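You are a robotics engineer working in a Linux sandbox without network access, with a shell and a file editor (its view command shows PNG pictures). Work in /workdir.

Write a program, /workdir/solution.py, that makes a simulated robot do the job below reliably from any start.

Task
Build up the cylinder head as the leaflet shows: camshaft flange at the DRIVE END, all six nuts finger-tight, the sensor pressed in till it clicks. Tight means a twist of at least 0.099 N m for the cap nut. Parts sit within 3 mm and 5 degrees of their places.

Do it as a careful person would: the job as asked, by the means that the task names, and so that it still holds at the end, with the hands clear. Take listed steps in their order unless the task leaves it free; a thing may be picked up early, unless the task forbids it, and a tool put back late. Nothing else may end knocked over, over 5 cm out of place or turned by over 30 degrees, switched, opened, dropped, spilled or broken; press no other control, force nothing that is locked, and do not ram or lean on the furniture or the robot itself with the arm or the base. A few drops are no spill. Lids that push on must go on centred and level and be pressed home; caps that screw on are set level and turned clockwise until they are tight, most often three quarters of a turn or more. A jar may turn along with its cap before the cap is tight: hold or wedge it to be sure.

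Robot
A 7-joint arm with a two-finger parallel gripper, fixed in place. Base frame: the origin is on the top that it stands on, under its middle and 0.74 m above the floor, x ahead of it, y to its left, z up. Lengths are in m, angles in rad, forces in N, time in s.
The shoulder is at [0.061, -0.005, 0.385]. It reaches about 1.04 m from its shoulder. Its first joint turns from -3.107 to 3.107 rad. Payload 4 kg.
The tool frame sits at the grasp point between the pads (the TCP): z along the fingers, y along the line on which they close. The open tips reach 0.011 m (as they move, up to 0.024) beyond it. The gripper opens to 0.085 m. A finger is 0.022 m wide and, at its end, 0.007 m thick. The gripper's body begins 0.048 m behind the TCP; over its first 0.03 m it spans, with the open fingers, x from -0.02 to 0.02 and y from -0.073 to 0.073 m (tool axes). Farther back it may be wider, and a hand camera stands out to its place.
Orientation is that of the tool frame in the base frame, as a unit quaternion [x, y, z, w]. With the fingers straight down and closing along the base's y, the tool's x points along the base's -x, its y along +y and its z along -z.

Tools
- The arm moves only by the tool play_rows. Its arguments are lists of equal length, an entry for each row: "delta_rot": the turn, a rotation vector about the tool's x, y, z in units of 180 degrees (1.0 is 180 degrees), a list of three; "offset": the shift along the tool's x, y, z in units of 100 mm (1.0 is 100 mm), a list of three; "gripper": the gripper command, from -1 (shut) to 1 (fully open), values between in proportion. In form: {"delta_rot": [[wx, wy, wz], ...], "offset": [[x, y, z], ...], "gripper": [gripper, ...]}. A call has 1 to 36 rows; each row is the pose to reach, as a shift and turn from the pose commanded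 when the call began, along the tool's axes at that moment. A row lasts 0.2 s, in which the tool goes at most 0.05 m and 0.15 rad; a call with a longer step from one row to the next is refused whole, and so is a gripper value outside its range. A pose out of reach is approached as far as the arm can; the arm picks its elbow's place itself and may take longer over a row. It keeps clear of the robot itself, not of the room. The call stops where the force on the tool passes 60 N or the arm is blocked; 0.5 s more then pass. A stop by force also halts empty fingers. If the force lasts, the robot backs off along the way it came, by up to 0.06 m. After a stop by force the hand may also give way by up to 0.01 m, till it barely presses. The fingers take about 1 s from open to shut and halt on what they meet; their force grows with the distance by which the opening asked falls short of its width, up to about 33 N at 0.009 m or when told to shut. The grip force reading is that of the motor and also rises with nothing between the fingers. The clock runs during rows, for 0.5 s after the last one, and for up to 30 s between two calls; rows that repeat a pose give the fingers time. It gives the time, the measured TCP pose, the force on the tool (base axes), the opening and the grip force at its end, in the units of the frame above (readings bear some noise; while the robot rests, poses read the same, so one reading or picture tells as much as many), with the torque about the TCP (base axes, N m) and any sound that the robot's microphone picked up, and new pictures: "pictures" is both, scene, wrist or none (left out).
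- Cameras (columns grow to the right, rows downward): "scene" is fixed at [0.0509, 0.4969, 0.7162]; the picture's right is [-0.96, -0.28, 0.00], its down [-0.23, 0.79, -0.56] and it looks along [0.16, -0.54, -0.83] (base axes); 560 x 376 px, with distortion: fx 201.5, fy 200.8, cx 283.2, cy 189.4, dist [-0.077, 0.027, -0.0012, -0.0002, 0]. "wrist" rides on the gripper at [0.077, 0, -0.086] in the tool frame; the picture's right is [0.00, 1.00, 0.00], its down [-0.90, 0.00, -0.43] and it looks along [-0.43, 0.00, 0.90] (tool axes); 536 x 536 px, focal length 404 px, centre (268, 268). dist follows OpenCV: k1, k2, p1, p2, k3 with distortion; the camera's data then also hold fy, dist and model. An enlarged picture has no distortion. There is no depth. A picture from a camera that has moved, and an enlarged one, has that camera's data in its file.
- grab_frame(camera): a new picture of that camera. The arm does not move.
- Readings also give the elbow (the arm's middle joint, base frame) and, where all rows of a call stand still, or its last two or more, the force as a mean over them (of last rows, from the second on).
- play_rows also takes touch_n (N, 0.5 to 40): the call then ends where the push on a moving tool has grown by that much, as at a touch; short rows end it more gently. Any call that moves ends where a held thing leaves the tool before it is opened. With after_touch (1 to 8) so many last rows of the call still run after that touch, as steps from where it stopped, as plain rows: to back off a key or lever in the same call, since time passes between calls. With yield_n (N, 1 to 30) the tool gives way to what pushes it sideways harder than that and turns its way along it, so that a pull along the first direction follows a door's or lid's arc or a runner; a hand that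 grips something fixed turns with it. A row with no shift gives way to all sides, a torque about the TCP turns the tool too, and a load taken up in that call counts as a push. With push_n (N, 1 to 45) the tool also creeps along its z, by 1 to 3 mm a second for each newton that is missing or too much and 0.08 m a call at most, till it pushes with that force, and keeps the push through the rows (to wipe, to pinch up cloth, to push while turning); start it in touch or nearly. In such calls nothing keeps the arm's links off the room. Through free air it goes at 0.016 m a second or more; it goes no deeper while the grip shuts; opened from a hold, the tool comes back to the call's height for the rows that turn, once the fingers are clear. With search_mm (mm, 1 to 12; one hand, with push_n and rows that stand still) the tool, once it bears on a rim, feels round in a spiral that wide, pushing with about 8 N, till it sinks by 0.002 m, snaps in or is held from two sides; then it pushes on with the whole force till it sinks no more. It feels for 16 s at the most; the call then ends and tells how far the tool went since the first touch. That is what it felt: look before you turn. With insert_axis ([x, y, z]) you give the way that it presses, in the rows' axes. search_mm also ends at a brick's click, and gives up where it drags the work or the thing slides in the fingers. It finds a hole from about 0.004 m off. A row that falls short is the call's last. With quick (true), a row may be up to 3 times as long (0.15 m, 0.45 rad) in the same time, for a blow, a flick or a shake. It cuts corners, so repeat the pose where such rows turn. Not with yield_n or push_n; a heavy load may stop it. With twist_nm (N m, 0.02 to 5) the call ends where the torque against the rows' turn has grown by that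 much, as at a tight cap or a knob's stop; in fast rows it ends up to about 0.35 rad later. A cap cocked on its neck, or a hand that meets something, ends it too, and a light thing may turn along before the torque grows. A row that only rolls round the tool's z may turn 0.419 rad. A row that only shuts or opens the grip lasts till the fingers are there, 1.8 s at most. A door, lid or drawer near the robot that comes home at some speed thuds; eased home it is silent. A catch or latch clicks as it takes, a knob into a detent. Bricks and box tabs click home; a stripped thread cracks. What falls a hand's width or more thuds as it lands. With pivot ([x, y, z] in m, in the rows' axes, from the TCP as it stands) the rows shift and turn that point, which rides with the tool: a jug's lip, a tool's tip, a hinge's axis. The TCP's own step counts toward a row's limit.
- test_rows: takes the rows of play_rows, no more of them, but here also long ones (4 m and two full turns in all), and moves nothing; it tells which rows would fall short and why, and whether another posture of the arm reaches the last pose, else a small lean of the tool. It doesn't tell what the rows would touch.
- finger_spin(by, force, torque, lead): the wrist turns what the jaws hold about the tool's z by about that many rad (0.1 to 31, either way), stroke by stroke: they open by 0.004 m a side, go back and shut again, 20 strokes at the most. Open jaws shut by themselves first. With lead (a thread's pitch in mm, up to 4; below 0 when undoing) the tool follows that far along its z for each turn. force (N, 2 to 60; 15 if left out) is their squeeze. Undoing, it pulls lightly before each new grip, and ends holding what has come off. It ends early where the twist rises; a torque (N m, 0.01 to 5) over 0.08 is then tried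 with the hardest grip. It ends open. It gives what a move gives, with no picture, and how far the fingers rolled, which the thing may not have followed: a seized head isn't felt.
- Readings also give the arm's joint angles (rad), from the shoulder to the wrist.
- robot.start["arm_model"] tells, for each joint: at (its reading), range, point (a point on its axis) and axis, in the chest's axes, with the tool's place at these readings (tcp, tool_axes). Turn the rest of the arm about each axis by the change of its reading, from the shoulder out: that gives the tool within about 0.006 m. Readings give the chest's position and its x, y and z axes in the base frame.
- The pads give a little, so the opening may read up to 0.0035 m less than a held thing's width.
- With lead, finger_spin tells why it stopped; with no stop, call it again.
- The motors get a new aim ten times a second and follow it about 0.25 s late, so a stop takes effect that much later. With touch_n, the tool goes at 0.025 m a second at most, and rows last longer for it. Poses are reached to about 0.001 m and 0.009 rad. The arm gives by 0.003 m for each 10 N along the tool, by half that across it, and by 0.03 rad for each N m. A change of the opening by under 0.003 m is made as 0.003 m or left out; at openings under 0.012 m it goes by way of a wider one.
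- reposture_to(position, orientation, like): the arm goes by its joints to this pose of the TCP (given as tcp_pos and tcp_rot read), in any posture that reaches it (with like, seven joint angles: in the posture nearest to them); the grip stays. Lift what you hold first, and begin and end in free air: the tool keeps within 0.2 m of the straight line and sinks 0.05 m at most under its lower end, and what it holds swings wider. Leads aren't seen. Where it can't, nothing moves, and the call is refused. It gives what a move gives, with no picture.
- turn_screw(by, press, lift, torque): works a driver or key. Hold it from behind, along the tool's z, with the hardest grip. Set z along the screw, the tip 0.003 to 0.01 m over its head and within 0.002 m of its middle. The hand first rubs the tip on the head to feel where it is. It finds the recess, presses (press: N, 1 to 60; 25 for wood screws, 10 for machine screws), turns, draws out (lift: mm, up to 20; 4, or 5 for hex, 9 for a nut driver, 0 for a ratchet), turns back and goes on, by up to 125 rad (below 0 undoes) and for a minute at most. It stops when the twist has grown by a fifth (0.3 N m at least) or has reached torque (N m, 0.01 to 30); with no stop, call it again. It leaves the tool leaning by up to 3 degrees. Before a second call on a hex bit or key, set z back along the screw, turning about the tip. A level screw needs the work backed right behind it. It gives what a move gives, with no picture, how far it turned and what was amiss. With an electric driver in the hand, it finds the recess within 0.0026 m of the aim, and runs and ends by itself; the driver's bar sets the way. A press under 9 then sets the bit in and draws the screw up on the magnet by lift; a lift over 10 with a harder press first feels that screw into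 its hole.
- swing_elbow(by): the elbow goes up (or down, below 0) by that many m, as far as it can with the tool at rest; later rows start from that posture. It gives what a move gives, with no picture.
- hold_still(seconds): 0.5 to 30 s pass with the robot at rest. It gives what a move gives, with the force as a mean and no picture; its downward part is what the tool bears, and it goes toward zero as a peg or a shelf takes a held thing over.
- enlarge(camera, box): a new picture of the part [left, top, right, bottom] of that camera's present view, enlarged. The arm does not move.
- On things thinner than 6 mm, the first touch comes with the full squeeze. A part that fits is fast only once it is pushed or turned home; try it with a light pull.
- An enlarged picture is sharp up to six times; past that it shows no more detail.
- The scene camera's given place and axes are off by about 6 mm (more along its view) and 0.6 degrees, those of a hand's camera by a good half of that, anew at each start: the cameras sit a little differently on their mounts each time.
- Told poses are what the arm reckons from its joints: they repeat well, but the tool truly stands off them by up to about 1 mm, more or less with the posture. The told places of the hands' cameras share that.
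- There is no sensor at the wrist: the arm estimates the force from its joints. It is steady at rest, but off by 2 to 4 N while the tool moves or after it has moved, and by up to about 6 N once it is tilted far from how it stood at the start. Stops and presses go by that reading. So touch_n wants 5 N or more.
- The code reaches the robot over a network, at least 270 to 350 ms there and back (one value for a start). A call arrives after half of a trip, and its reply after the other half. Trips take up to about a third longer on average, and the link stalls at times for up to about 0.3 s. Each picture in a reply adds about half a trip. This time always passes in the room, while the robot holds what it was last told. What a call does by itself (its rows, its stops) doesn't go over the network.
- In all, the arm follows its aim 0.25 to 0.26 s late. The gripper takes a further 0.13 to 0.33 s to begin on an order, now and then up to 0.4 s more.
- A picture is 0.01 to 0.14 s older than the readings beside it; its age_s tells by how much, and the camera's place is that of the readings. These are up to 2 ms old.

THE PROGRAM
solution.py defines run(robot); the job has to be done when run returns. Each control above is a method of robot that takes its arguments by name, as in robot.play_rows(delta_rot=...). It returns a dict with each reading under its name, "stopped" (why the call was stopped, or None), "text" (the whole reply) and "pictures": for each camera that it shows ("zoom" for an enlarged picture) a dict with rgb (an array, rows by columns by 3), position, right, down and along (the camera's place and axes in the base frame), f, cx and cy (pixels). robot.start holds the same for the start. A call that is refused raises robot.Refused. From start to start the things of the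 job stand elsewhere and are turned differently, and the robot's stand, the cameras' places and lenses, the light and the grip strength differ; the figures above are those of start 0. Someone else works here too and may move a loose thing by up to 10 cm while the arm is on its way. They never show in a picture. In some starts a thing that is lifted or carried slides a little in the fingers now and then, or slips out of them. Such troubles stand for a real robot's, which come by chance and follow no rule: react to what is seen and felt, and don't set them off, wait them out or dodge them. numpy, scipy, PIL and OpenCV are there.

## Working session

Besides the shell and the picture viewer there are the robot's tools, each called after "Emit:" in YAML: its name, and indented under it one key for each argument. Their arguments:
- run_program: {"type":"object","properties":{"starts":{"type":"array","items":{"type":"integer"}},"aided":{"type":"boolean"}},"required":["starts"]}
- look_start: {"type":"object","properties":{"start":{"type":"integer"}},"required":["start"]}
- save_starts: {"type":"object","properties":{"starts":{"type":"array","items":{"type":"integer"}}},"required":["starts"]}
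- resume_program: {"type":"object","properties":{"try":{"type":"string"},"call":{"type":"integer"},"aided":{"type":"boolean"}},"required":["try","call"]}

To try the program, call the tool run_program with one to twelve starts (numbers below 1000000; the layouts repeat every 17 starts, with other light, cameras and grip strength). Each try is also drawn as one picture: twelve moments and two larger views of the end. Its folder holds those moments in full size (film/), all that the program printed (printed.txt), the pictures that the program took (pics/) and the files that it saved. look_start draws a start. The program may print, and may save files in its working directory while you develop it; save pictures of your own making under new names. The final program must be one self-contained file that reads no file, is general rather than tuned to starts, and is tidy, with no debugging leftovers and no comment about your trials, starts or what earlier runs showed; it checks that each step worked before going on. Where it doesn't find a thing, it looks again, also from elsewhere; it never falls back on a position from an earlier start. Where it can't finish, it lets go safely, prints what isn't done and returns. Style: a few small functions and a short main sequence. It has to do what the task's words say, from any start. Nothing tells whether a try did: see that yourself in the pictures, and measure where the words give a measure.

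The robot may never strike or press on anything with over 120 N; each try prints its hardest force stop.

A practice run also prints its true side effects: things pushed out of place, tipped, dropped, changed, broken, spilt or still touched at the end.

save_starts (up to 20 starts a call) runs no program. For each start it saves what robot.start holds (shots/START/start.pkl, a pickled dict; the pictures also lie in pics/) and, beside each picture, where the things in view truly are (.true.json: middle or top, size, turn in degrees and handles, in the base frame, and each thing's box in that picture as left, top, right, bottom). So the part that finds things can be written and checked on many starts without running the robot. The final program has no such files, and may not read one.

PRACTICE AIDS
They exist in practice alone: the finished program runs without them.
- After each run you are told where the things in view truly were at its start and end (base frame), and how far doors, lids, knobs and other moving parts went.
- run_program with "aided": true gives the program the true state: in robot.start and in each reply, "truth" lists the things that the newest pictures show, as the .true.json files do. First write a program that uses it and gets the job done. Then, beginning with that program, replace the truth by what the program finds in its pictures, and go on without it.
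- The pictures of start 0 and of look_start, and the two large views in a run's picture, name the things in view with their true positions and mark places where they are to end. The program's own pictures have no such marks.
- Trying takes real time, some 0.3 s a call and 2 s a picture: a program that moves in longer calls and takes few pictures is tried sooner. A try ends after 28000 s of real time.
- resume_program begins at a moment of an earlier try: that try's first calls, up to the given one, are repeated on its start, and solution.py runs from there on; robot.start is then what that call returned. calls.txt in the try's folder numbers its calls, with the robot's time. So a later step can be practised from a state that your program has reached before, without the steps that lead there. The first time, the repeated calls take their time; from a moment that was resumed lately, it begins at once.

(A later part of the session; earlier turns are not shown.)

```bash
cd /workdir && cat dev/src/30_bench.py dev/src/40_plan.py
```

```text
# ---------------------------------------------------------------- the bench and its survey

PARTS = {CAMSHAFT: 1, CAP: 3, TAPPET: 8, NUT: 6, SENSOR: 1}
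SURVEY_SPOTS = ((-0.3, 0.17), (-0.5, 0.05), (-0.33, -0.13), (-0.1, -0.17), (0.13, -0.17), (0.4, -0.1), (0.42, 0.13), (0.1, 0.16))


class Bench:
    """What is known about the things on the bench."""

    def __init__(self):
        self.head, self.fixtures, self.loose, self.fitted, self.spots = Pose(), [], [], [], []

    def obstacles(self, *but):
        things = [thing for thing in self.fixtures + self.loose + self.fitted if thing not in but]
        return np.concatenate([solids(things), ROBOT_PLATE])

    def area(self, middle, half_x, half_y, z=0.0015):
        return np.vstack([[*middle[:2], z], (self.head.rot * [half_x, half_y, 0.001]).T])

    def whole(self):
        return self.area(self.head([0, 0.035, 0]), 0.62, 0.29)

    def missing(self, kind):
        return PARTS[kind] - sum(thing.kind is kind for thing in self.loose + self.fitted)


def route(arm, bench, end):
    """Points on a way to `end` that keeps beside the head, where a dropped part is easily taken again."""
    start, end = bench.head.inverse()([arm.aim.pos, end]) * [1, 1, 0]
    ways = [[start, end]] + [[start, *corner, [end[0], y, 0], end] for y in (-0.12, 0.12)
                             for corner in ([], [[0.27 * np.sign(start[0]), y, 0]])]
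    ways = [np.vstack([np.linspace(a, b, int(np.linalg.norm(b - a) / 0.02) + 1, endpoint=False)
                       for a, b in zip(way, way[1:])]) for way in map(np.array, ways)]

    def cost(points):
        over_head = (np.abs(points[:, :2]) < [0.23, 0.085]).all(axis=1)
        at_robot = np.linalg.norm((bench.head(points) - arm.shoulder)[:, :2], axis=1) < 0.27
        return (1 + 5 * over_head + 6 * at_robot).sum()

    return bench.head(min(ways, key=cost))[1:]


def travel(arm, bench, goal, load=None, step=0.047):
    """Go over to the goal no higher than the things on the way ask; `load` is the bulk of what the hand holds."""
    moving, obstacles = hand_boxes(arm.width), np.concatenate([bench.obstacles(), LOW_CLUTTER])
    if load is None:
        path = arm.arc(goal)
    else:
        path, moving = arm.arc(goal, route(arm, bench, goal.pos), step), np.concatenate([moving, load])
        path[1:-1] = [pose.at_height(0) for pose in path[1:-1]]
    levels, needed = np.arange(0.4, 0.04, -0.01), []
    for pose in path:
        free = clearances([pose.at_height(z) for z in levels], moving, obstacles).min(axis=(1, 2)) > 0.014
        needed.append(max(pose.pos[2], levels[max(np.argmin(np.r_[free, False]) - 1, 0)]))
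    arm.move(*[pose.at_height(max(needed[max(i - 1, 0):i + 2])) for i, pose in enumerate(path)], goal, step=step)
    arm.raise_elbow()


def view_from_above(arm, bench, spot, distance):
    """A picture with `spot` in its middle, from as nearly straight above as the arm can."""
    bearing, roll_now = heading(spot - arm.shoulder), arm.polar(arm.aim)[5]
    options = [(camera_on(spot, distance, bearing + roll, lean), 4 * abs(lean - CAMERA_PITCH) + 0.5 * abs(roll - roll_now))
               for roll in np.arange(-2.8, 2.81, 0.4) for lean in (CAMERA_PITCH, 0.22, 0, -0.2)]
    costs = pose_costs(arm, [pose for pose, _ in options], hand_boxes(0.085), bench.obstacles()) + [c for _, c in options]
    if np.isinf(costs.min()):
        return []
    arm.opening = 0.085
    travel(arm, bench, options[costs.argmin()][0])
    return [arm.look()]


def find_head(arm, bench):
    """Look round till the head shows; then fix its pose and the camera's mount from all sides."""
    side, views = np.sign(arm.reply["joint angles"][6]), []

    def look_down(bearing, radius, height, roll):
        arm.move(*arm.arc(arm.from_polar([bearing, radius, height, 0, 0, side * roll])))
        arm.raise_elbow()
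        views.append(arm.look())
        return match_bolt_holes(views)

    arm.raise_elbow()
    fan = itertools.product((0.42, 0.3, 0.55), (0.3, -0.3, 0.8, -0.8, 1.2, -1.3))
    head = next(filter(None, (look_down(bearing, radius, 0.36, 0.6) for radius, bearing in fan)), None)
    if head is None:
        raise Failed("the cylinder head is nowhere to be seen")
    bearing, radius = arm.polar(head)[:2]
    for roll in (2.2, 0.75, -0.75, -2.2):
        head = look_down(bearing, radius, 0.3, roll)
    head, arm.mount = calibrate(views, head)
    bench.head = sensor_end_forward(views, head)
    return views


def survey(arm, bench):
    """Find the head, what stands round it, and the parts."""
    views = find_head(arm, bench)
    for x, y in SURVEY_SPOTS:
        views += view_from_above(arm, bench, bench.head([x, y, 0]), 0.42)
    bench.head, arm.mount = calibrate(views, bench.head)
    bench.fixtures = [Thing(HEAD, bench.head)]
    bench.fixtures += guesses(LEAFLET, 0, views, bench.area(bench.head([0, 0.285, 0]), 0.6, 0.165), bench.obstacles(), 1)
    bench.fixtures += find(STAND, views, bench.whole(), bench.obstacles())
    rest = find(REST, views, bench.whole(), bench.obstacles())
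    for kind in PARTS:
        bench.loose += recognise(bench, kind, views, bench.whole(), [1 if kind in (CAMSHAFT, SENSOR) else 0])
    bench.fixtures += rest
    bench.loose.sort(key=lambda thing: -clearances([thing.pose], thing.kind.solid, bench.obstacles(thing), 0.05).min())
    bench.spots = flat_spots(bench, views)


def flat_spots(bench, views):
    """Places on the bench round which no edge shows, such as that of a mat."""
    field, corner = mosaic(views, bench.area(bench.head([0, -0.04, 0]), 0.52, 0.13, 0), 0, bench.obstacles(), edge_field)
    edges = cv2.dilate(np.linalg.norm(cv2.blur(field, (7, 7)), axis=2), np.ones((41, 41)))[::15, ::15, None]
    return corner(np.argwhere(edges < np.quantile(edges, 0.4))[:, [1, 0, 2]] * 15 * MAP_PIXEL)


def recognise(bench, kind, views, area, ways):
    """The parts of a kind that are not yet accounted for and show in these pictures."""
    if kind is SENSOR:
        for stand in [thing for thing in bench.fixtures if thing.kind is STAND]:
            sensor = best_fit(Thing(SENSOR, stand.pose.raised(0.016)), views, bench.obstacles(), 0)
            if sensor.score > 0.4:
                return [sensor]
    rests = [thing for thing in bench.fixtures if thing.kind is REST and kind is CAMSHAFT]
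    return find(kind, views, area, bench.obstacles(*rests), bench.missing(kind), ways)


def search(arm, bench, kind, near=None):
    """Look for a missing part: round the place where it was last, else over the whole bench."""
    ways = [0, 1] if kind is TAPPET else list(kind.heights)
    if near is not None:
        near, views = near * [1, 1, 0], []
        away = np.sign(bench.head.inverse()(near)[1]) * bench.head.rot[:, 1]
        for shift in (0.08 * bench.head.rot[:, 0], -0.08 * bench.head.rot[:, 0], 0.06 * away):
            views += view_from_above(arm, bench, near + shift, 0.42 if kind is CAMSHAFT else 0.34)
        size = 0.35 if kind is CAMSHAFT else 0.18
        found = [thing for z in (0.0015, DECK_Z) for thing in recognise(bench, kind, views, bench.area(near, size, size, z), ways)]
    else:
        views = [view for x, y in SURVEY_SPOTS for view in view_from_above(arm, bench, bench.head([x, y, 0]), 0.42)]
        found = recognise(bench, kind, views, bench.whole(), ways)
    bench.loose[:0] = sorted(found, key=lambda thing: -thing.score)[:bench.missing(kind)]


# ---------------------------------------------------------------- planning a pick and place

@dataclass
class Move:
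    """A way to take a thing and put it somewhere."""
    cost: float
    hold: Pose          # the tool's pose in the thing's frame
    width: float
    opening: float = 0.085
    exact: bool = True  # whether the thing will sit squarely between the pads
    goal: Pose = None   # the thing's pose at the end


def pose_costs(arm, poses, moving, obstacles):
    """How awkward and cramped each tool pose is; infinite where it can't be."""
    costs = np.array([max(arm.strain(pose), arm.strain(pose.raised(HOVER))) for pose in poses])
    obstacles = np.concatenate([obstacles, ROBOT_COLUMNS, BENCH_TOP])
    for chunk in np.array_split(np.flatnonzero(np.isfinite(costs)), len(poses) // 100 + 1):
        if len(chunk):
            gaps = clearances([poses[i] for i in chunk], moving, obstacles, 0.008).min(axis=1)
            costs[chunk] += np.where(gaps < -0.001, np.inf, ((0.008 - gaps) / 0.003) ** 2).sum(axis=1)
    return costs


def loose_grips(thing):
    """Grips from all round, for just moving a thing that lies too cramped for a proper one."""
    corners = thing.kind.edges[:, 0]
    axes = [thing.pose.rot.T @ level(yaw) for yaw in np.arange(24) * np.pi / 12]
    return [(axis, 0.002 * np.ceil(np.ptp(corners @ axis) / 0.002), np.zeros(3), 20) for axis in axes]


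def holds(thing, grips):
    """All ways to lay the fingers on a thing with these grips, as it lies."""
    kind, pose, upward = thing.kind, thing.pose, thing.upward
    leans = np.radians([0, 8, -8, 15, -15, 22, -22, 30, -30, 45, -45, 60, -60])
    for axis, width, point, cost in grips:
        across = pose.rot @ axis
        if abs(across[2]) > 0.55 or width > 0.078:
            continue
        down = unit(across * (across @ upward) - upward)
        upright = np.c_[np.cross(across, down), across, down]
        for lean, aside in [(0, 0)] if kind is CAMSHAFT else itertools.product(leans, (0, 0.005, -0.005)):
            rot = upright @ turn(Y * lean)
            corner = [-0.011 * np.clip(lean / (np.pi / 4), -1, 1), 0, tip_reach(width)]
            tool = Pose(pose(point) + upright @ [aside, 0, -kind.tips[thing.quarters]] - rot @ corner, rot)
            yield Move(cost + 8 * (abs(lean) + abs(across[2])) + 1000 * abs(aside), pose.inverse() @ tool, width,
                       exact=grips is kind.grips)


def picks(arm, bench, thing, grips):
    """The holds that can be reached, cheapest first, with a few for each lean."""
    found, obstacles, options = [], bench.obstacles(thing), list(holds(thing, grips))
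    for width in {move.width for move in options}:
        moves = [move for move in options if move.width == width]
        for spare, penalty in ((0.016, 0), (0.008, 4)):
            opening = min(width + spare, 0.085)
            hand = np.concatenate([hand_boxes(opening), hand_boxes(width)[0:4:2]])
            costs = pose_costs(arm, [thing.pose @ move.hold for move in moves], hand, obstacles)
            found += [replace(move, cost=move.cost + cost + penalty + RANDOM.random() / 2, opening=opening)
                      for move, cost in zip(moves, costs) if np.isfinite(cost)]
    seen = Counter()
    for move in sorted(found, key=lambda move: move.cost):
        key = (move.width, *np.round((thing.pose @ move.hold).rot[2], 1))
        seen[key] += 1
        if seen[key] <= 2:
            yield move


def best_move(arm, bench, thing, options, goals, lift):
    """The cheapest pair of a hold and a goal; the hand must have room with the thing `lift` above the goal."""
    best, obstacles = Move(np.inf, Pose(), 0), bench.obstacles(thing)
    for move in options:
        usable = [goal for goal in goals if goal.rot[2] @ move.hold.rot[:, 2] < -0.45 and abs(goal.rot[2] @ move.hold.rot[:, 1]) < 0.55]
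        if move.cost < best.cost and usable:
            tools = [goal.raised(lift) @ move.hold for goal in usable]
            costs = move.cost + pose_costs(arm, tools, hand_boxes(move.width + 0.008), obstacles)
            costs += [6 * angle_between(tool.rot[:, 2], -Z) + RANDOM.random() / 2 for tool in tools]
            if costs.min() < best.cost:
                best = replace(move, cost=costs.min(), goal=usable[costs.argmin()])
    return best


def free_spots(arm, bench, thing):
    """Places between the parts where there is room to put a thing down and take it again."""
    probe = boxes(((-20, 20), (-20, 20), (10, 30)))
    room = clearances([Pose(spot) for spot in bench.spots], probe, bench.obstacles(thing), 0.08).min(axis=(1, 2))
    costs = [-4 * gap + max(0, abs(np.linalg.norm((spot - arm.shoulder)[:2]) - 0.48) - 0.08)
             + 0.4 * np.linalg.norm(spot - thing.pose.pos) + 0.03 * RANDOM.random() for spot, gap in zip(bench.spots, room)]
    return [bench.spots[i] for i in np.argsort(costs)[:2]]


def plan(arm, bench, thing, seat):
    """How to move a thing next: into its seat if that can be, else to a free spot, tipping it upright on the way."""
    kind, options = thing.kind, list(picks(arm, bench, thing, thing.kind.grips))
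    if options and thing.quarters == min(kind.heights):
        seats = [seat @ spun(2 * np.pi * i / kind.turns) for i in range(kind.turns)]
        move = best_move(arm, bench, thing, options, seats, kind.slack / 2)
        if move.cost < options[0].cost + 60:
            return move, True
    spots = free_spots(arm, bench, thing)
    if thing.quarters > min(kind.heights):
        goals = [Pose(spot) @ spun(yaw) @ kind.resting(thing.quarters - 1) @ spun(half)
                 for spot in spots for yaw in np.arange(12) * np.pi / 6 for half in (0, np.pi)]
        move = best_move(arm, bench, thing, options, goals, 0.008)
        if move.cost < 45:
            return move, False
    if kind is not CAMSHAFT and not (options and options[0].cost < 20):
        options += picks(arm, bench, thing, loose_grips(thing))
    return shift_move(arm, bench, thing, options, spots), False


def shift_move(arm, bench, thing, options, spots):
    """The best way to put a thing on one of the spots, the same side up."""
    resting = Pose(Z * thing.kind.heights[thing.quarters], shortest_turn(thing.upward, Z) @ thing.pose.rot)
    goals = [Pose(spot) @ spun(yaw) @ resting for spot in spots for yaw in np.arange(12) * np.pi / 6]
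    move = best_move(arm, bench, thing, options, goals, 0.008)
    if move.goal is None:
        raise Lost(f"there is no room to take the {thing.kind.name}", thing)
    return move
```

```bash
cd /workdir && cat dev/src/50_handle.py dev/src/55_finish.py dev/src/60_job.py
```

```text
# ---------------------------------------------------------------- handling parts

def look_at(arm, bench, thing):
    """The thing as it shows now, near where it is thought to be."""
    views, obstacles = [arm.look()], bench.obstacles(thing)
    seen = [best_fit(thing, views, obstacles, 0.007 if thing.kind is CAMSHAFT else 0.004)]
    if thing.kind is not CAMSHAFT:
        floor = thing.pose.pos[2] - thing.kind.heights[thing.quarters]
        seen += find(thing.kind, views, bench.area(thing.pose.pos, 0.05, 0.05, floor), obstacles, 1, [thing.quarters])
    best = max(seen, key=lambda other: other.score - 4 * np.linalg.norm(other.pose.pos - thing.pose.pos))
    print(" look", thing.kind.name, [round(t.score, 2) for t in seen], (difference(thing.pose, best.pose) * 1000).round())
    if best.score < thing.kind.least_score:
        raise Lost(f"the {thing.kind.name} is not where it was", thing)
    if best.kind.yaw_span == 0:
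        return Pose(best.pose.pos, shortest_turn(thing.pose.rot[:, 2], best.pose.rot[:, 2]) @ thing.pose.rot)
    return best.pose


def approach(arm, bench, thing, seat):
    """Bring the open hand over a thing, looking and planning anew till the plan fits what is seen."""
    for _ in range(4):
        move, final = plan(arm, bench, thing, seat)
        print(" plan", thing.kind.name, f"q{thing.quarters} c{move.cost:.0f} w{move.width * 1000:.0f}", move.exact, final)
        arm.opening = move.opening
        planned = thing.pose @ move.hold
        travel(arm, bench, planned.raised(HOVER))
        thing.pose = look_at(arm, bench, thing)
        tool = thing.pose @ move.hold
        room = pose_costs(arm, [planned, tool], hand_boxes(move.opening), bench.obstacles(thing))
        if row_length(planned, tool, 0.006) < 1 and room[1] < room[0] + 10:
            return move, final
    raise Mishap(f"the {thing.kind.name} shows differently at each look")


def grasp(arm, thing, move):
    """Close the fingers on a thing; on the camshaft they find their place by feeling for a lobe."""
    along = thing.pose.rot[:, 2] * (thing.kind is CAMSHAFT)
    tool = (thing.pose @ move.hold).shifted(0.005 * along)
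    arm.move(tool.raised(HOVER - 0.015))
    if arm.feel(tool, 8) and arm.pose.pos[2] > tool.pos[2] + 0.002:
        raise Mishap(f"the fingers met something above the {thing.kind.name}")
    arm.grip(0)
    if thing.kind is CAMSHAFT:
        arm.grip(0.029)
        arm.feel(arm.aim.shifted(-0.014 * along), 5)
        arm.grip(0)
    if not -(0.0036 if move.exact else 0.3 * move.width) < arm.width - move.width < 0.002:
        arm.grip(move.opening)
        raise Mishap(f"the fingers did not close well on the {thing.kind.name}")
    move.width = min(move.width, arm.width + 0.001)


def carry(arm, bench, kind, move, goal):
    """Take the held thing to `goal`."""
    travel(arm, bench, goal @ move.hold, move.hold.inverse().carry(kind.solid), 0.025 if kind is CAMSHAFT else 0.047)
    if not holding(arm, move):
        raise Mishap(f"the {kind.name} has left the fingers")


def holding(arm, move):
    return arm.width > move.width - 0.005 and "left the tool" not in arm.reply["text"]


def correct_hold(arm, bench, kind, move, view):
    """See how the held thing really sits between the pads, for it may have slid."""
    tool = arm.pose
    for shifts, slides, pitches in (([0], (0, 3, 6), [0]), ((-6, -3, 0, 3, 6), (-3, 0, 3, 6), (-0.2, 0, 0.2))):
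        starts = [np.r_[x / 1000 * X - slide / 1000 * tool.rot[2], pitch * Y]
                  for x, slide, pitch in itertools.product(shifts, slides, pitches)]
        seen = max((fit(Thing(kind, tool @ move.hold.inverse()), [view], bench.obstacles(), HELD_DOUBT, tool.rot, start)
                    for start in starts), key=lambda thing: thing.score)
        print(" held", kind.name, round(seen.score, 2), (difference(move.hold.inverse(), tool.inverse() @ seen.pose) * 1000).round(1))
        if seen.score > kind.least_score + 0.08:
            break
    if seen.score < kind.least_score:
        raise Mishap(f"the {kind.name} sits badly in the fingers")
    move.hold = seen.pose.inverse() @ tool


def release(arm, move):
    arm.grip(min(move.width + 0.01, 0.085))
    arm.move(arm.aim.raised(HOVER))


def set_aside(arm, bench, kind, move):
    """Put the held thing down on the bench."""
    carry(arm, bench, kind, move, move.goal.raised(0.025))
    arm.feel((move.goal @ move.hold).raised(-0.004))
    bench.loose.insert(0, Thing(kind, arm.pose @ move.hold.inverse()))


def head_shift(bench, view):
    """How the head's pose, as this picture has it, differs from that of the survey."""
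    return fit(Thing(HEAD, bench.head), [view], bench.obstacles(), HEAD_DOUBT).pose @ bench.head.inverse()


def insert(arm, bench, kind, move):
    """Lower the held thing into its seat, feeling for the way in if need be."""
    carry(arm, bench, kind, move, move.goal.raised(kind.entry + 0.02))
    for attempt in range(3):
        view = arm.look()
        correct_hold(arm, bench, kind, move, view)
        tool = head_shift(bench, view) @ move.goal @ move.hold
        arm.move(tool.raised(kind.entry + 0.008))
        arm.feel(tool.raised(-0.003))
        if arm.pose.pos[2] > tool.pos[2] + kind.slack:
            arm.push(10, search_mm=4)
        print(" left", round(1000 * (arm.pose.pos[2] - tool.pos[2]), 1))
        if arm.pose.pos[2] < tool.pos[2] + kind.slack:
            return
        arm.move(arm.aim.at_height(tool.pos[2] + kind.entry + 0.02))
    raise Mishap(f"the {kind.name} does not go in")


def inspect(arm, bench, kind, seat, most=0.0018):
    """The seat as seen and the part's height above it. A part that sits askew or higher than `most` is loose again."""
    view, obstacles = arm.look(), bench.obstacles()
    seat = head_shift(bench, view) @ seat
    seen = max((fit(Thing(kind, seat.raised(height) @ spun(yaw)), [view], obstacles, SEATED_DOUBT)
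                for height in np.arange(0, most, 0.0025) for yaw in {0, kind.yaw_span / 3, -kind.yaw_span / 3}),
               key=lambda thing: thing.score)
    askew, height = best_fit(seen, [view], obstacles), seen.pose.pos[2] - seat.pos[2]
    print(" seated", kind.name, round(seen.score, 2), round(height * 1000, 1), round(askew.score, 2), (difference(seen.pose, askew.pose) * 1000).round(1))
    if seen.score > 0.75 * max(kind.least_score, askew.score) and height < most:
        return seat, height
    if askew.score < kind.least_score:
        raise Lost(f"the {kind.name} is not in its place", seen)
    bench.loose.insert(0, askew)
    raise Mishap(f"the {kind.name} is not home")


# ---------------------------------------------------------------- nuts and sensor

def turning_range(arm, bench, stud, hold):
    """How far the hand can turn clockwise about a stud from this hold."""
    poses = [stud @ spun(-i * np.pi / 12) @ hold for i in range(25)]
    free = np.isfinite(pose_costs(arm, poses, hand_boxes(0.022), bench.obstacles()))
    return max(np.argmin(np.r_[free, False]) - 1, 0) * np.pi / 12


def stroke(arm, stud, angle, sink=0.0, **options):
    """Turn the hand clockwise about a stud, following its thread; tells whether something stopped it."""
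    count = int(np.ceil(abs(angle) / (0.18 if arm.aim.rot[2, 2] < -0.9999 else 0.14)))
    rows = [(stud @ spun(-angle * share) @ stud.inverse() @ arm.aim).raised(-(angle * LEAD + sink) * share)
            for share in np.arange(1, count + 1) / count]
    return arm.play(rows, **options)


def catch_thread(arm, bench, seat):
    """Give a nut that has just been set on its stud a first turn."""
    stroke(arm, seat, np.clip(turning_range(arm, bench, seat, seat.inverse() @ arm.aim), 0.1, 2.0), 0.0005)


def spanner_hold(arm, bench, stud):
    """The hold on a nut that allows the longest strokes, upright if that can be, and their length."""
    options = []
    for lean, yaw in itertools.product((0, 0.15, -0.15, 0.25, -0.25, 0.35, -0.35), np.arange(12) * np.pi / 6):
        rot = stud.rot.T @ pointing_down(yaw, lean)
        hold = Pose((0.011 * abs(lean) - 0.002) * Z - rot[:, 2] * tip_reach(0.013), rot)
        sweep = min((turning_range(arm, bench, stud, hold) - 0.1) // (np.pi / 3), 4) * np.pi / 3
        middle = arm.strain(stud @ spun(-sweep / 2) @ hold)
        options.append((sweep * (1 if lean else 3) - abs(lean) - 0.1 * middle, hold, sweep))
    return max(options, key=lambda option: option[0])[1:]


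def run_nut_down(arm, bench, stud):
    """Screw a nut down stroke by stroke; tells whether it got so tight that it forced the pads apart."""
    hold, sweep = spanner_hold(arm, bench, stud)
    start, widths, tight = stud @ hold, [], False
    arm.opening = 0.022
    travel(arm, bench, start.raised(0.03))
    for _ in range(int(60 / max(sweep, 1))):
        arm.move(start)
        arm.grip(0)
        widths.append(arm.width)
        if stroke(arm, stud, sweep, 0.0006, twist_nm=0.25):
            stroke(arm, stud, 0.12)
            tight = arm.width > min(widths) + 0.0004
        print(" torque", arm.reply["wrist_torque"], widths[-1], arm.width)
        arm.grip(0.022)
        if tight:
            break
        stroke(arm, stud, 0.3 - (heading(start.rot[:, 1]) - heading(arm.aim.rot[:, 1]) + 0.3) % (2 * np.pi) - 0.001)
    arm.move(arm.aim.raised(HOVER))
    return tight


def screw_down(arm, bench, seat):
    stud, _ = inspect(arm, bench, NUT, seat, 0.0101)
    for _ in range(3):
        tight = run_nut_down(arm, bench, stud)
        stud, height = inspect(arm, bench, NUT, seat, 0.0101)
        if tight and height < 0.0015:
            return
    raise Failed("a nut does not get tight")


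def press(arm, bench, spot, extra):
    """Press on a spot with the shut fingertips, with 45 N and then by `extra` metres more."""
    tools = [Pose(spot - rot[:, 2] * tip_reach(0), rot) for lean in (0, 0.15, -0.15, 0.3, -0.3)
             for rot in [pointing_down(yaw, lean) for yaw in np.arange(12) * np.pi / 6]]
    costs = pose_costs(arm, [tool.raised(0.012) for tool in tools], hand_boxes(0), bench.obstacles())
    tool = tools[np.argmin(costs + [30 * angle_between(tool.rot[:, 2], -Z) for tool in tools])]
    arm.grip(0)
    travel(arm, bench, tool.raised(0.025))
    arm.feel(tool.raised(-0.003))
    arm.push(45, 6)
    if extra:
        arm.play([arm.aim.raised(-extra)])
    arm.move(tool.raised(HOVER))
    arm.grip(0.06)


def press_home(arm, bench, seat):
    bore, _ = inspect(arm, bench, SENSOR, seat, 0.0076)
    for extra in (0, 0.002, 0.003):
        press(arm, bench, bore([0, 0, 0.023]), extra)
        bore, height = inspect(arm, bench, SENSOR, seat, 0.0076)
        if arm.clicked and height < 0.0018:
            return
    raise Failed("the sensor does not click home")


# ---------------------------------------------------------------- the job

def next_part(arm, bench, kind):
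    for _ in range(3):
        for thing in bench.loose:
            if thing.kind is kind:
                return thing
        search(arm, bench, kind)
    raise Failed(f"no {kind.name} is to be seen")


def move_part(arm, bench, kind, seat):
    """Take a part and leave it in its seat, or on the bench if it needs a new grip; tells whether it is in the seat."""
    thing = next_part(arm, bench, kind)
    move, final = approach(arm, bench, thing, seat.raised(0.008) if kind is NUT else seat)
    grasp(arm, thing, move)
    bench.loose.remove(thing)
    arm.clicked = False
    try:
        (insert if final else set_aside)(arm, bench, kind, move)
        if final and kind is NUT:
            catch_thread(arm, bench, seat)
    except Mishap as mishap:
        thing.pose = arm.pose @ move.hold.inverse()
        if holding(arm, move):
            print(f"{mishap}; putting it down")
            put_away(arm, bench, thing, move)
            final = False
        elif np.linalg.norm((thing.pose.pos - seat.pos)[:2]) > 0.015:
            raise Lost(f"the {kind.name} slipped out of the fingers", thing)
    release(arm, move)
    return final


def put_away(arm, bench, thing, move):
    """Put a held thing back on the bench."""
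    try:
        set_aside(arm, bench, thing.kind, shift_move(arm, bench, thing, [move], free_spots(arm, bench, thing)))
    except Mishap:
        thing.pose = arm.pose @ move.hold.inverse()
        if holding(arm, move):
            arm.feel(arm.aim.at_height(0))
            release(arm, move)
        raise Lost(f"the {thing.kind.name} was let go on the way", thing)


def fit_part(arm, bench, kind, seat):
    """Bring a part of this kind into the seat and fasten it, mending what goes wrong on the way."""
    lost = None
    for _ in range(16):
        try:
            if lost:
                search(arm, bench, kind, lost.pose.pos)
                lost = None
            if move_part(arm, bench, kind, seat):
                if kind is NUT:
                    screw_down(arm, bench, seat)
                elif kind is SENSOR:
                    press_home(arm, bench, seat)
                else:
                    inspect(arm, bench, kind, seat)
                bench.fitted.append(Thing(kind, seat))
                return
        except Mishap as mishap:
            print(f"{mishap}; trying again")
            lost = mishap.thing if isinstance(mishap, Lost) else lost
            bench.loose = [thing for thing in bench.loose if thing is not lost]
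            arm.raise_elbow()
            arm.play(straight(arm.aim, arm.aim.raised(HOVER)))
    raise Failed(f"the {kind.name} would not go into its place")


def steps():
    """The parts and their seats in the head's frame, in the leaflet's order."""
    yield from [(TAPPET, Pose([x, 0, DECK_Z - 0.003])) for x in BORES_X]
    yield CAMSHAFT, Pose([0, 0, SADDLE_Z], turn(Y * np.pi / 2))
    yield from [(CAP, Pose([x, 0, SADDLE_Z + 0.011])) for x in SADDLES_X]
    yield from [(NUT, Pose([x, y, NUT_TIGHT_Z])) for x in SADDLES_X for y in (-STUD_Y, STUD_Y)]
    yield SENSOR, Pose([*SENSOR_BORE, DECK_Z + 0.007])


def run(robot):
    arm, bench = Arm(robot), Bench()
    try:
        survey(arm, bench)
        for kind, seat in steps():
            fit_part(arm, bench, kind, bench.head @ seat)
    except (Failed, Mishap) as reason:
        left = Counter(kind.name for kind, _ in list(steps())[len(bench.fitted):])
        print(f"Stopped: {reason}. Not fitted: {dict(left)}")
    arm.play(straight(arm.aim, arm.aim.at_height(max(arm.aim.pos[2], 0.3))))
```

```bash
cd /workdir && sed -n 48,68p dev/src/05_shapes.py; cat dev/lib.py dev/t.py dev/tp.py dev/debug.py dev/quiet.py dev/skip.py dev/build.sh dev/ed.py dev/o.sh; nproc; free -g
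```

```text
def patches(z, *groups):
    """Points of a top view with weights for its tones. A group is the weights and some areas (x0, x1, y0, y1)."""
    marks = []
    for weights, areas in groups:
        points = [(x, y, z) for x0, x1, y0, y1 in areas for x in np.arange(x0 + 0.5, x1) for y in np.arange(y0 + 0.5, y1)]
        marks.append(np.c_[np.array(points) / 1000, np.tile(weights / len(points), (len(points), 1))])
    return np.concatenate(marks)


LIGHT, GREEN, WARM = np.eye(3)
CAMSHAFT_BANDS = sorted([(1000 * x - 7, 1000 * x + 7, 16) for x in BORES_X] + [
    (-10.3, 10.3, 13), (177.7, 198.3, 13), (-204, -199.5, 17), (-176.5, -172, 17), (-229.5, -219.5, 20.5)])


def camshaft_paint():
    gaps = [(a[1], b[0]) for a, b in zip(CAMSHAFT_BANDS, CAMSHAFT_BANDS[1:]) if not -200 < a[1] < -190]
    return patches(44, (LIGHT, [(a, b, -6, 6) for a, b, _ in CAMSHAFT_BANDS] + [(-199, -177, -6, 6)]),
                   (-LIGHT, [(a, b, -6, 6) for a, b in gaps]))


def sensor_paint():
import glob,pickle,json,sys
exec(''.join(open(f).read() for f in sorted(glob.glob('/workdir/dev/src/*.py'))))
np.set_printoptions(precision=4,suppress=True,linewidth=170)
sys.path.insert(0,'/workdir/dev')
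from mont import mont
def rundir(n,s=None): return glob.glob(f'/workdir/runs/{n:03d}_start{s if s is not None else "*"}')[0]
def load(n,s=None):
    d=rundir(n,s); L=pickle.load(open(d+'/log.pkl','rb'))
    for i,l in enumerate(L):
        if 'pic' in l and 'rgb' not in l['pic']: l['pic']['rgb']=cv2.imread(f'{d}/p{i}.jpg')[...,::-1].copy()
    return L
def mkview(l,mount=None):
    m=mount if mount is not None else l.get('mount'); m=np.zeros(6) if m is None else m
    return View(l['pic'],Pose(l['p'],l['R']),l['width'],m)
class Fake:
    def __init__(s,st): s.start=st
def fakearm(s=0): return Arm(Fake(pickle.load(open(f'/workdir/shots/{s}/start.pkl','rb'))))
SURVEY=survey
def survey(s): return load({1:10,0:11}.get(s,12 if s<10 else 13),s)
def truths(L):
    T=[]
    for l in [dict(truth=L[-1]['start'].get('truth'))]+L[:-1]:
        t=l.get('truth')
        if not t: continue
        if isinstance(t,dict): t=sum(t.values(),[]) if all(isinstance(v,list) for v in t.values()) else t
        for e in t:
            m=e['centre']
            if not any(q['name']==e['name'] and np.linalg.norm(np.array(q['centre'])-m)<0.008 for q in T): T.append(e)
    return T
def ortho(v,frame,ur,vr,res,grid=0.01,axes=(0,1),gamma=0.7):
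    u=np.arange(ur[0],ur[1],res); w=np.arange(vr[1],vr[0],-res)
    P=np.zeros((len(w),len(u),3)); P[...,axes[0]]=u[None]; P[...,axes[1]]=w[:,None]
    im=v.sample(v.rgb.astype(np.float32),v.project(frame(P)))[...,::-1]
    im=(255*(np.clip(im,0,255)/255.)**gamma).astype(np.uint8).copy()
    if grid:
        o=im.copy()
        for g in np.arange(np.ceil(ur[0]/grid),ur[1]/grid):
            x=int(round((g*grid-ur[0])/res)); cv2.line(o,(x,0),(x,9999),(0,255,0),1); cv2.putText(im,str(int(round(g*grid*1000))),(x+1,10),0,0.4,(0,0,255),1)
        for g in np.arange(np.ceil(vr[0]/grid),vr[1]/grid):
            y=int(round((vr[1]-g*grid)/res)); cv2.line(o,(0,y),(9999,y),(0,255,0),1); cv2.putText(im,str(int(round(g*grid*1000))),(1,y-1),0,0.4,(0,0,255),1)
        im=cv2.addWeighted(im,0.8,o,0.2,0)
    return im
DB=pickle.load(open('/workdir/dev/db.pkl','rb'))

KINDS={'bucket tappet':TAPPET,'bearing cap':CAP,'cap nut':NUT,'camshaft sensor':SENSOR,'camshaft':CAMSHAFT,'camshaft rest':REST,'sensor stand':STAND}
def true_thing(t):
    k=KINDS[t['name']]; p=Pose(t['centre'],turn(Z*np.radians(t['yaw'])))
    if k is CAMSHAFT: p=p@Pose([0.0125,0,0],turn(Y*np.pi/2))
    if k is REST: p=p.at_height(0)
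    if k is SENSOR and t['tilt']>45: p=p@Pose(rot=turn(Y*np.radians(95)))
    return Thing(k,p)
def overlay(v,things,box=None,scale=1,obst=None):
    im=(255*(v.rgb[...,::-1]/255.)**0.7).astype(np.uint8); im=cv2.resize(im,None,fx=scale,fy=scale,interpolation=cv2.INTER_CUBIC)
    for t in things:
        e=visible_edges(v,t.pose.carry(t.kind.edges),np.zeros((0,4,3)) if obst is None else obst)
        for p in v.project(e[:,0]): cv2.circle(im,tuple(np.round(((p+0.5)*scale-0.5)*8).astype(int).tolist()),10,(0,0,255),-1,cv2.LINE_AA,3)
    return im
def views_of(s):
    L=survey(s); m=np.array(DB[s]['mount'])
    return [mkview(l,m) for l in L[:-1]]

HEAD_SOLID=HEAD.solid; ROBOT_SOLID=np.concatenate([ROBOT_PLATE,ROBOT_COLUMNS])
COUNT={CAMSHAFT:1,REST:1,STAND:1,CAP:3,TAPPET:8,NUT:6,SENSOR:1}
def bench_of(s):
    d=pickle.load(open(f'/workdir/dev/found{s}.pkl','rb')); K={k.name:k for k in KINDS.values()}
    b=Bench(); b.head=Pose(*d['head']); b.fixtures=[Thing(HEAD,b.head),Thing(LEAFLET,Pose(*d['leaf']))]
    for n,p,R,sc in d['things']: (b.loose if K[n] in PARTS else b.fixtures).append(Thing(K[n],Pose(p,R),sc))
    b.spots=b.head(np.array([[x,y,0] for x in np.arange(-0.55,0.55,0.04) for y in np.arange(-0.18,0.18,0.04)]))
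    return b

ALLK={k.name:k for k in (TAPPET,CAMSHAFT,CAP,NUT,SENSOR,REST,STAND,LEAFLET,HEAD)}
def bench_at(l):
    d=l['state']; b=Bench(); b.head=Pose(*d['head'])
    for k in ('fixtures','loose','fitted'): setattr(b,k,[Thing(ALLK[n],Pose(p,R),sc) for n,p,R,sc in d[k]])
    b.spots=b.head(np.array([[x,y,0] for x in np.arange(-0.55,0.55,0.04) for y in np.arange(-0.18,0.18,0.04)]))
    return b
exec(open('/workdir/dev/lib.py').read())
import time
cv2.setNumThreads(1)
for s in map(int,sys.argv[1:]):
    V=views_of(s); b=Bench(); b.head=sensor_end_forward(V,Pose(*DB[s]['head'])); t0=time.time()
    find_head=lambda a,b:V; view_from_above=lambda *a:[]
    arm=fakearm(s); survey_=eval('''None''')
    SURVEY(arm,b)
    print(s,[b.missing(k) for k in PARTS],[t.kind.name for t in b.fixtures[1:]],f'{time.time()-t0:.0f}s',flush=True)
    leaf=b.fixtures[1].pose
    pickle.dump(dict(head=(b.head.pos,b.head.rot),leaf=(leaf.pos,leaf.rot),things=[(t.kind.name,t.pose.pos,t.pose.rot,t.score) for t in b.loose+b.fixtures[2:]]),open(f'dev/found{s}.pkl','wb'))
exec(open('/workdir/dev/lib.py').read())
import time
cv2.setNumThreads(1)
def tilt(p): return round(np.degrees(angle_between(p.rot[:,2],-Z)))
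for s in map(int,sys.argv[1:]):
    b=bench_of(s); arm=fakearm(s); t0=time.time(); o=f'{s}:'
    for kind,seat in steps():
        seat=b.head@seat
        if not any(t.kind is kind for t in b.loose): o+=' MISSING'; continue
        th=next_part(arm,b,kind); o+=' '+kind.name[:3]
        try:
            for i in range(4):
                m,final=plan(arm,b,th,seat.raised(0.008) if kind is NUT else seat)
                gap=clearances([th.pose@m.hold],hand_boxes(m.opening),b.obstacles(th)).min()
                o+=f"({tilt(th.pose@m.hold)}>{tilt(m.goal@m.hold)} c{m.cost:.0f}"+(f" g{gap*1000:.0f}" if gap<0.006 else '')+(f" w{m.width*1000:.0f}" if kind in (CAP,SENSOR) else '')+")"
                if final: break
                th.pose=m.goal
        except Mishap as e: o+=f' !!{e}'
        b.loose.remove(th); b.fitted.append(Thing(kind,seat))
    print(o,f'{time.time()-t0:.0f}s',flush=True)
# ---- development only
import pickle, time, sys
LOG=[]; SEEN={}
cv2.setNumThreads(1)
np.set_printoptions(precision=4,suppress=True,linewidth=170)
_Arm,_Bench=Arm,Bench
class Arm(_Arm):
    def __init__(s,robot): _Arm.__init__(s,robot); SEEN['arm']=s
class Bench(_Bench):
    def __init__(s): _Bench.__init__(s); SEEN['bench']=s
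def dump_things(L): return [(t.kind.name,t.pose.pos,t.pose.rot,t.score) for t in L]
def state():
    b=SEEN.get('bench')
    return None if b is None else dict(head=(b.head.pos,b.head.rot),fixtures=dump_things(b.fixtures),loose=dump_things(b.loose),fitted=dump_things(b.fitted))
class Spy:
    def __init__(s,robot): s.r=robot; s.start=robot.start; s.Refused=robot.Refused; s.last=robot.start; s.n=0; s.t0=time.time()
    def __getattr__(s,name):
        def f(**kw):
            s.n+=1
            r=getattr(s.r,name)(**kw)
            fr=sys._getframe(1); st=[]
            while fr and len(st)<6: st.append(fr.f_code.co_name); fr=fr.f_back
            st=[n for n in st if n not in('play','look','<listcomp>','<genexpr>')]
            if name in('grab_frame','enlarge'):
                pic=dict(list(r['pictures'].values())[0]); rgb=pic.pop('rgb')
                cv2.imwrite(f'p{len(LOG)}.jpg',rgb[...,::-1],[cv2.IMWRITE_JPEG_QUALITY,97,cv2.IMWRITE_JPEG_SAMPLING_FACTOR,cv2.IMWRITE_JPEG_SAMPLING_FACTOR_444])
                LOG.append(dict(tag=f'c{s.n} '+st[0],pic=pic,p=np.array(s.last['tcp_pos']),R=Rotation.from_quat(s.last['tcp_rot']).as_matrix(),width=s.last['width'],truth=r.get('truth'),mount=SEEN['arm'].mount.copy(),call=s.n,state=state()))
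                print(f'  [{s.n}] pic {len(LOG)-1} {st[0]}')
                if len(LOG)%10==0: pickle.dump(LOG,open('log.pkl','wb'))
            elif name!='test_rows':
                s.last=r
                known=('clock','tcp_','wrist_','width','grip_force','joint angles','elbow','joints allow','chest')
                extra=[l for l in r['text'].split('\n') if not l.startswith(known)]
                o=' '.join(f'{k}={v}' for k,v in kw.items() if k not in('delta_rot','offset','gripper','position','orientation','like','insert_axis'))
                if name=='play_rows': o+=f" n{len(kw['gripper'])}"
                else: o=name+' '+str(np.round(r['joint angles'],1).tolist())
                h=SEEN['bench'].head; R=Rotation.from_quat(r['tcp_rot']).as_matrix()
                e='H'+str((h.inverse()(r['tcp_pos'])*1000).round(1).tolist()).replace(' ','')
                print(f"  [{s.n}] {st[0]}<{st[1]} {o} t{r['clock']:.0f} {e} L{np.degrees(np.arccos(min(1,-R[2,2]))):.0f} F{np.round(r['wrist_force']).astype(int).tolist()} w{r['width']*1000:.1f} e{100*unit(np.cross(Z,SEEN['arm'].wrist(Pose(r['tcp_pos'],R))))@(r['elbow']-SEEN['arm'].shoulder):.0f} j7={r['joint angles'][6]:.1f}".replace(', ',','),' | '.join(extra))
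            return r
        return f
_run=run
def run(robot):
    import contextlib,traceback
    spy=Spy(robot); tb=None
    with open('out.txt','w',buffering=1) as f, contextlib.redirect_stdout(f):
        try: _run(spy)
        except Exception: tb=traceback.format_exc(); print(tb)
    LOG.append(dict(tag='meta',start={k:v for k,v in robot.start.items() if k!='pictures'},scene=robot.start['pictures']['scene']['position'],state=state(),mount=SEEN['arm'].mount))
    pickle.dump(LOG,open('log.pkl','wb'))
    L=[l for l in open('out.txt') if not l.startswith(' ')]
    print(''.join(L[-8:])[-600:], 'real',round(time.time()-spy.t0),'calls',spy.n)
_steps=steps
def steps():
    S=list(_steps())
    return [S[i] for i in (4,8,9,10,11,12,15,18)]
#!/bin/bash
cd /workdir; cat dev/src/*.py > solution.py
if [ -n "$1" ]; then cat dev/debug.py "$@" dev/quiet.py >> solution.py; fi
python3 -m py_compile solution.py && wc -l solution.py
def sub(f,a,b,n=1):
    import glob
    p=glob.glob(f'/workdir/dev/src/{f}*')[0]; s=open(p).read(); assert s.count(a)>=1,(f,a); assert n==0 or s.count(a)==1,('many',f,a); open(p,'w').write(s.replace(a,b))
def fn(f,name,text):
    """replace a top-level function (or append it)"""
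    import glob,re
    p=glob.glob(f'/workdir/dev/src/{f}*')[0]; s=open(p).read()
    m=re.search(r'^def '+name+r'\(.*?(?=^\S|\Z)',s,re.S|re.M)
    t=text.strip('\n')+'\n\n\n' if text.strip() else ''
    if m:
        m=re.search(r'^def '+name+r'\(.*?(?=^(?:def |class |@|# --|[A-Z_]+ =)|\Z)',s,re.S|re.M); s=s[:m.start()]+t+s[m.end():]
    else: s=s.rstrip('\n')+'\n\n\n'+t
    open(p,'w').write(s)
#!/bin/bash
# dev/o.sh run[_start] [sed range]
r=${1%%_*}; s='*'; [[ $1 == *_* ]] && s=${1##*_}
f=$(ls -d /workdir/runs/$(printf %03d $((10#$r)))_start$s | head -1)/out.txt
sed -n "${2:-1,\$}p" $f | sed 's/; the commanded pose[^|]*//; s/mean force: \[[^]]*\]//; s/the force on the tool changed by as much as was asked/TOUCH/; s/ j3=[^ ]*//' | cut -c1-${W:-220}
2
               total        used        free      shared  buff/cache   available
Mem:               3           0           3           0           0           3
Swap:              0           0           0
```

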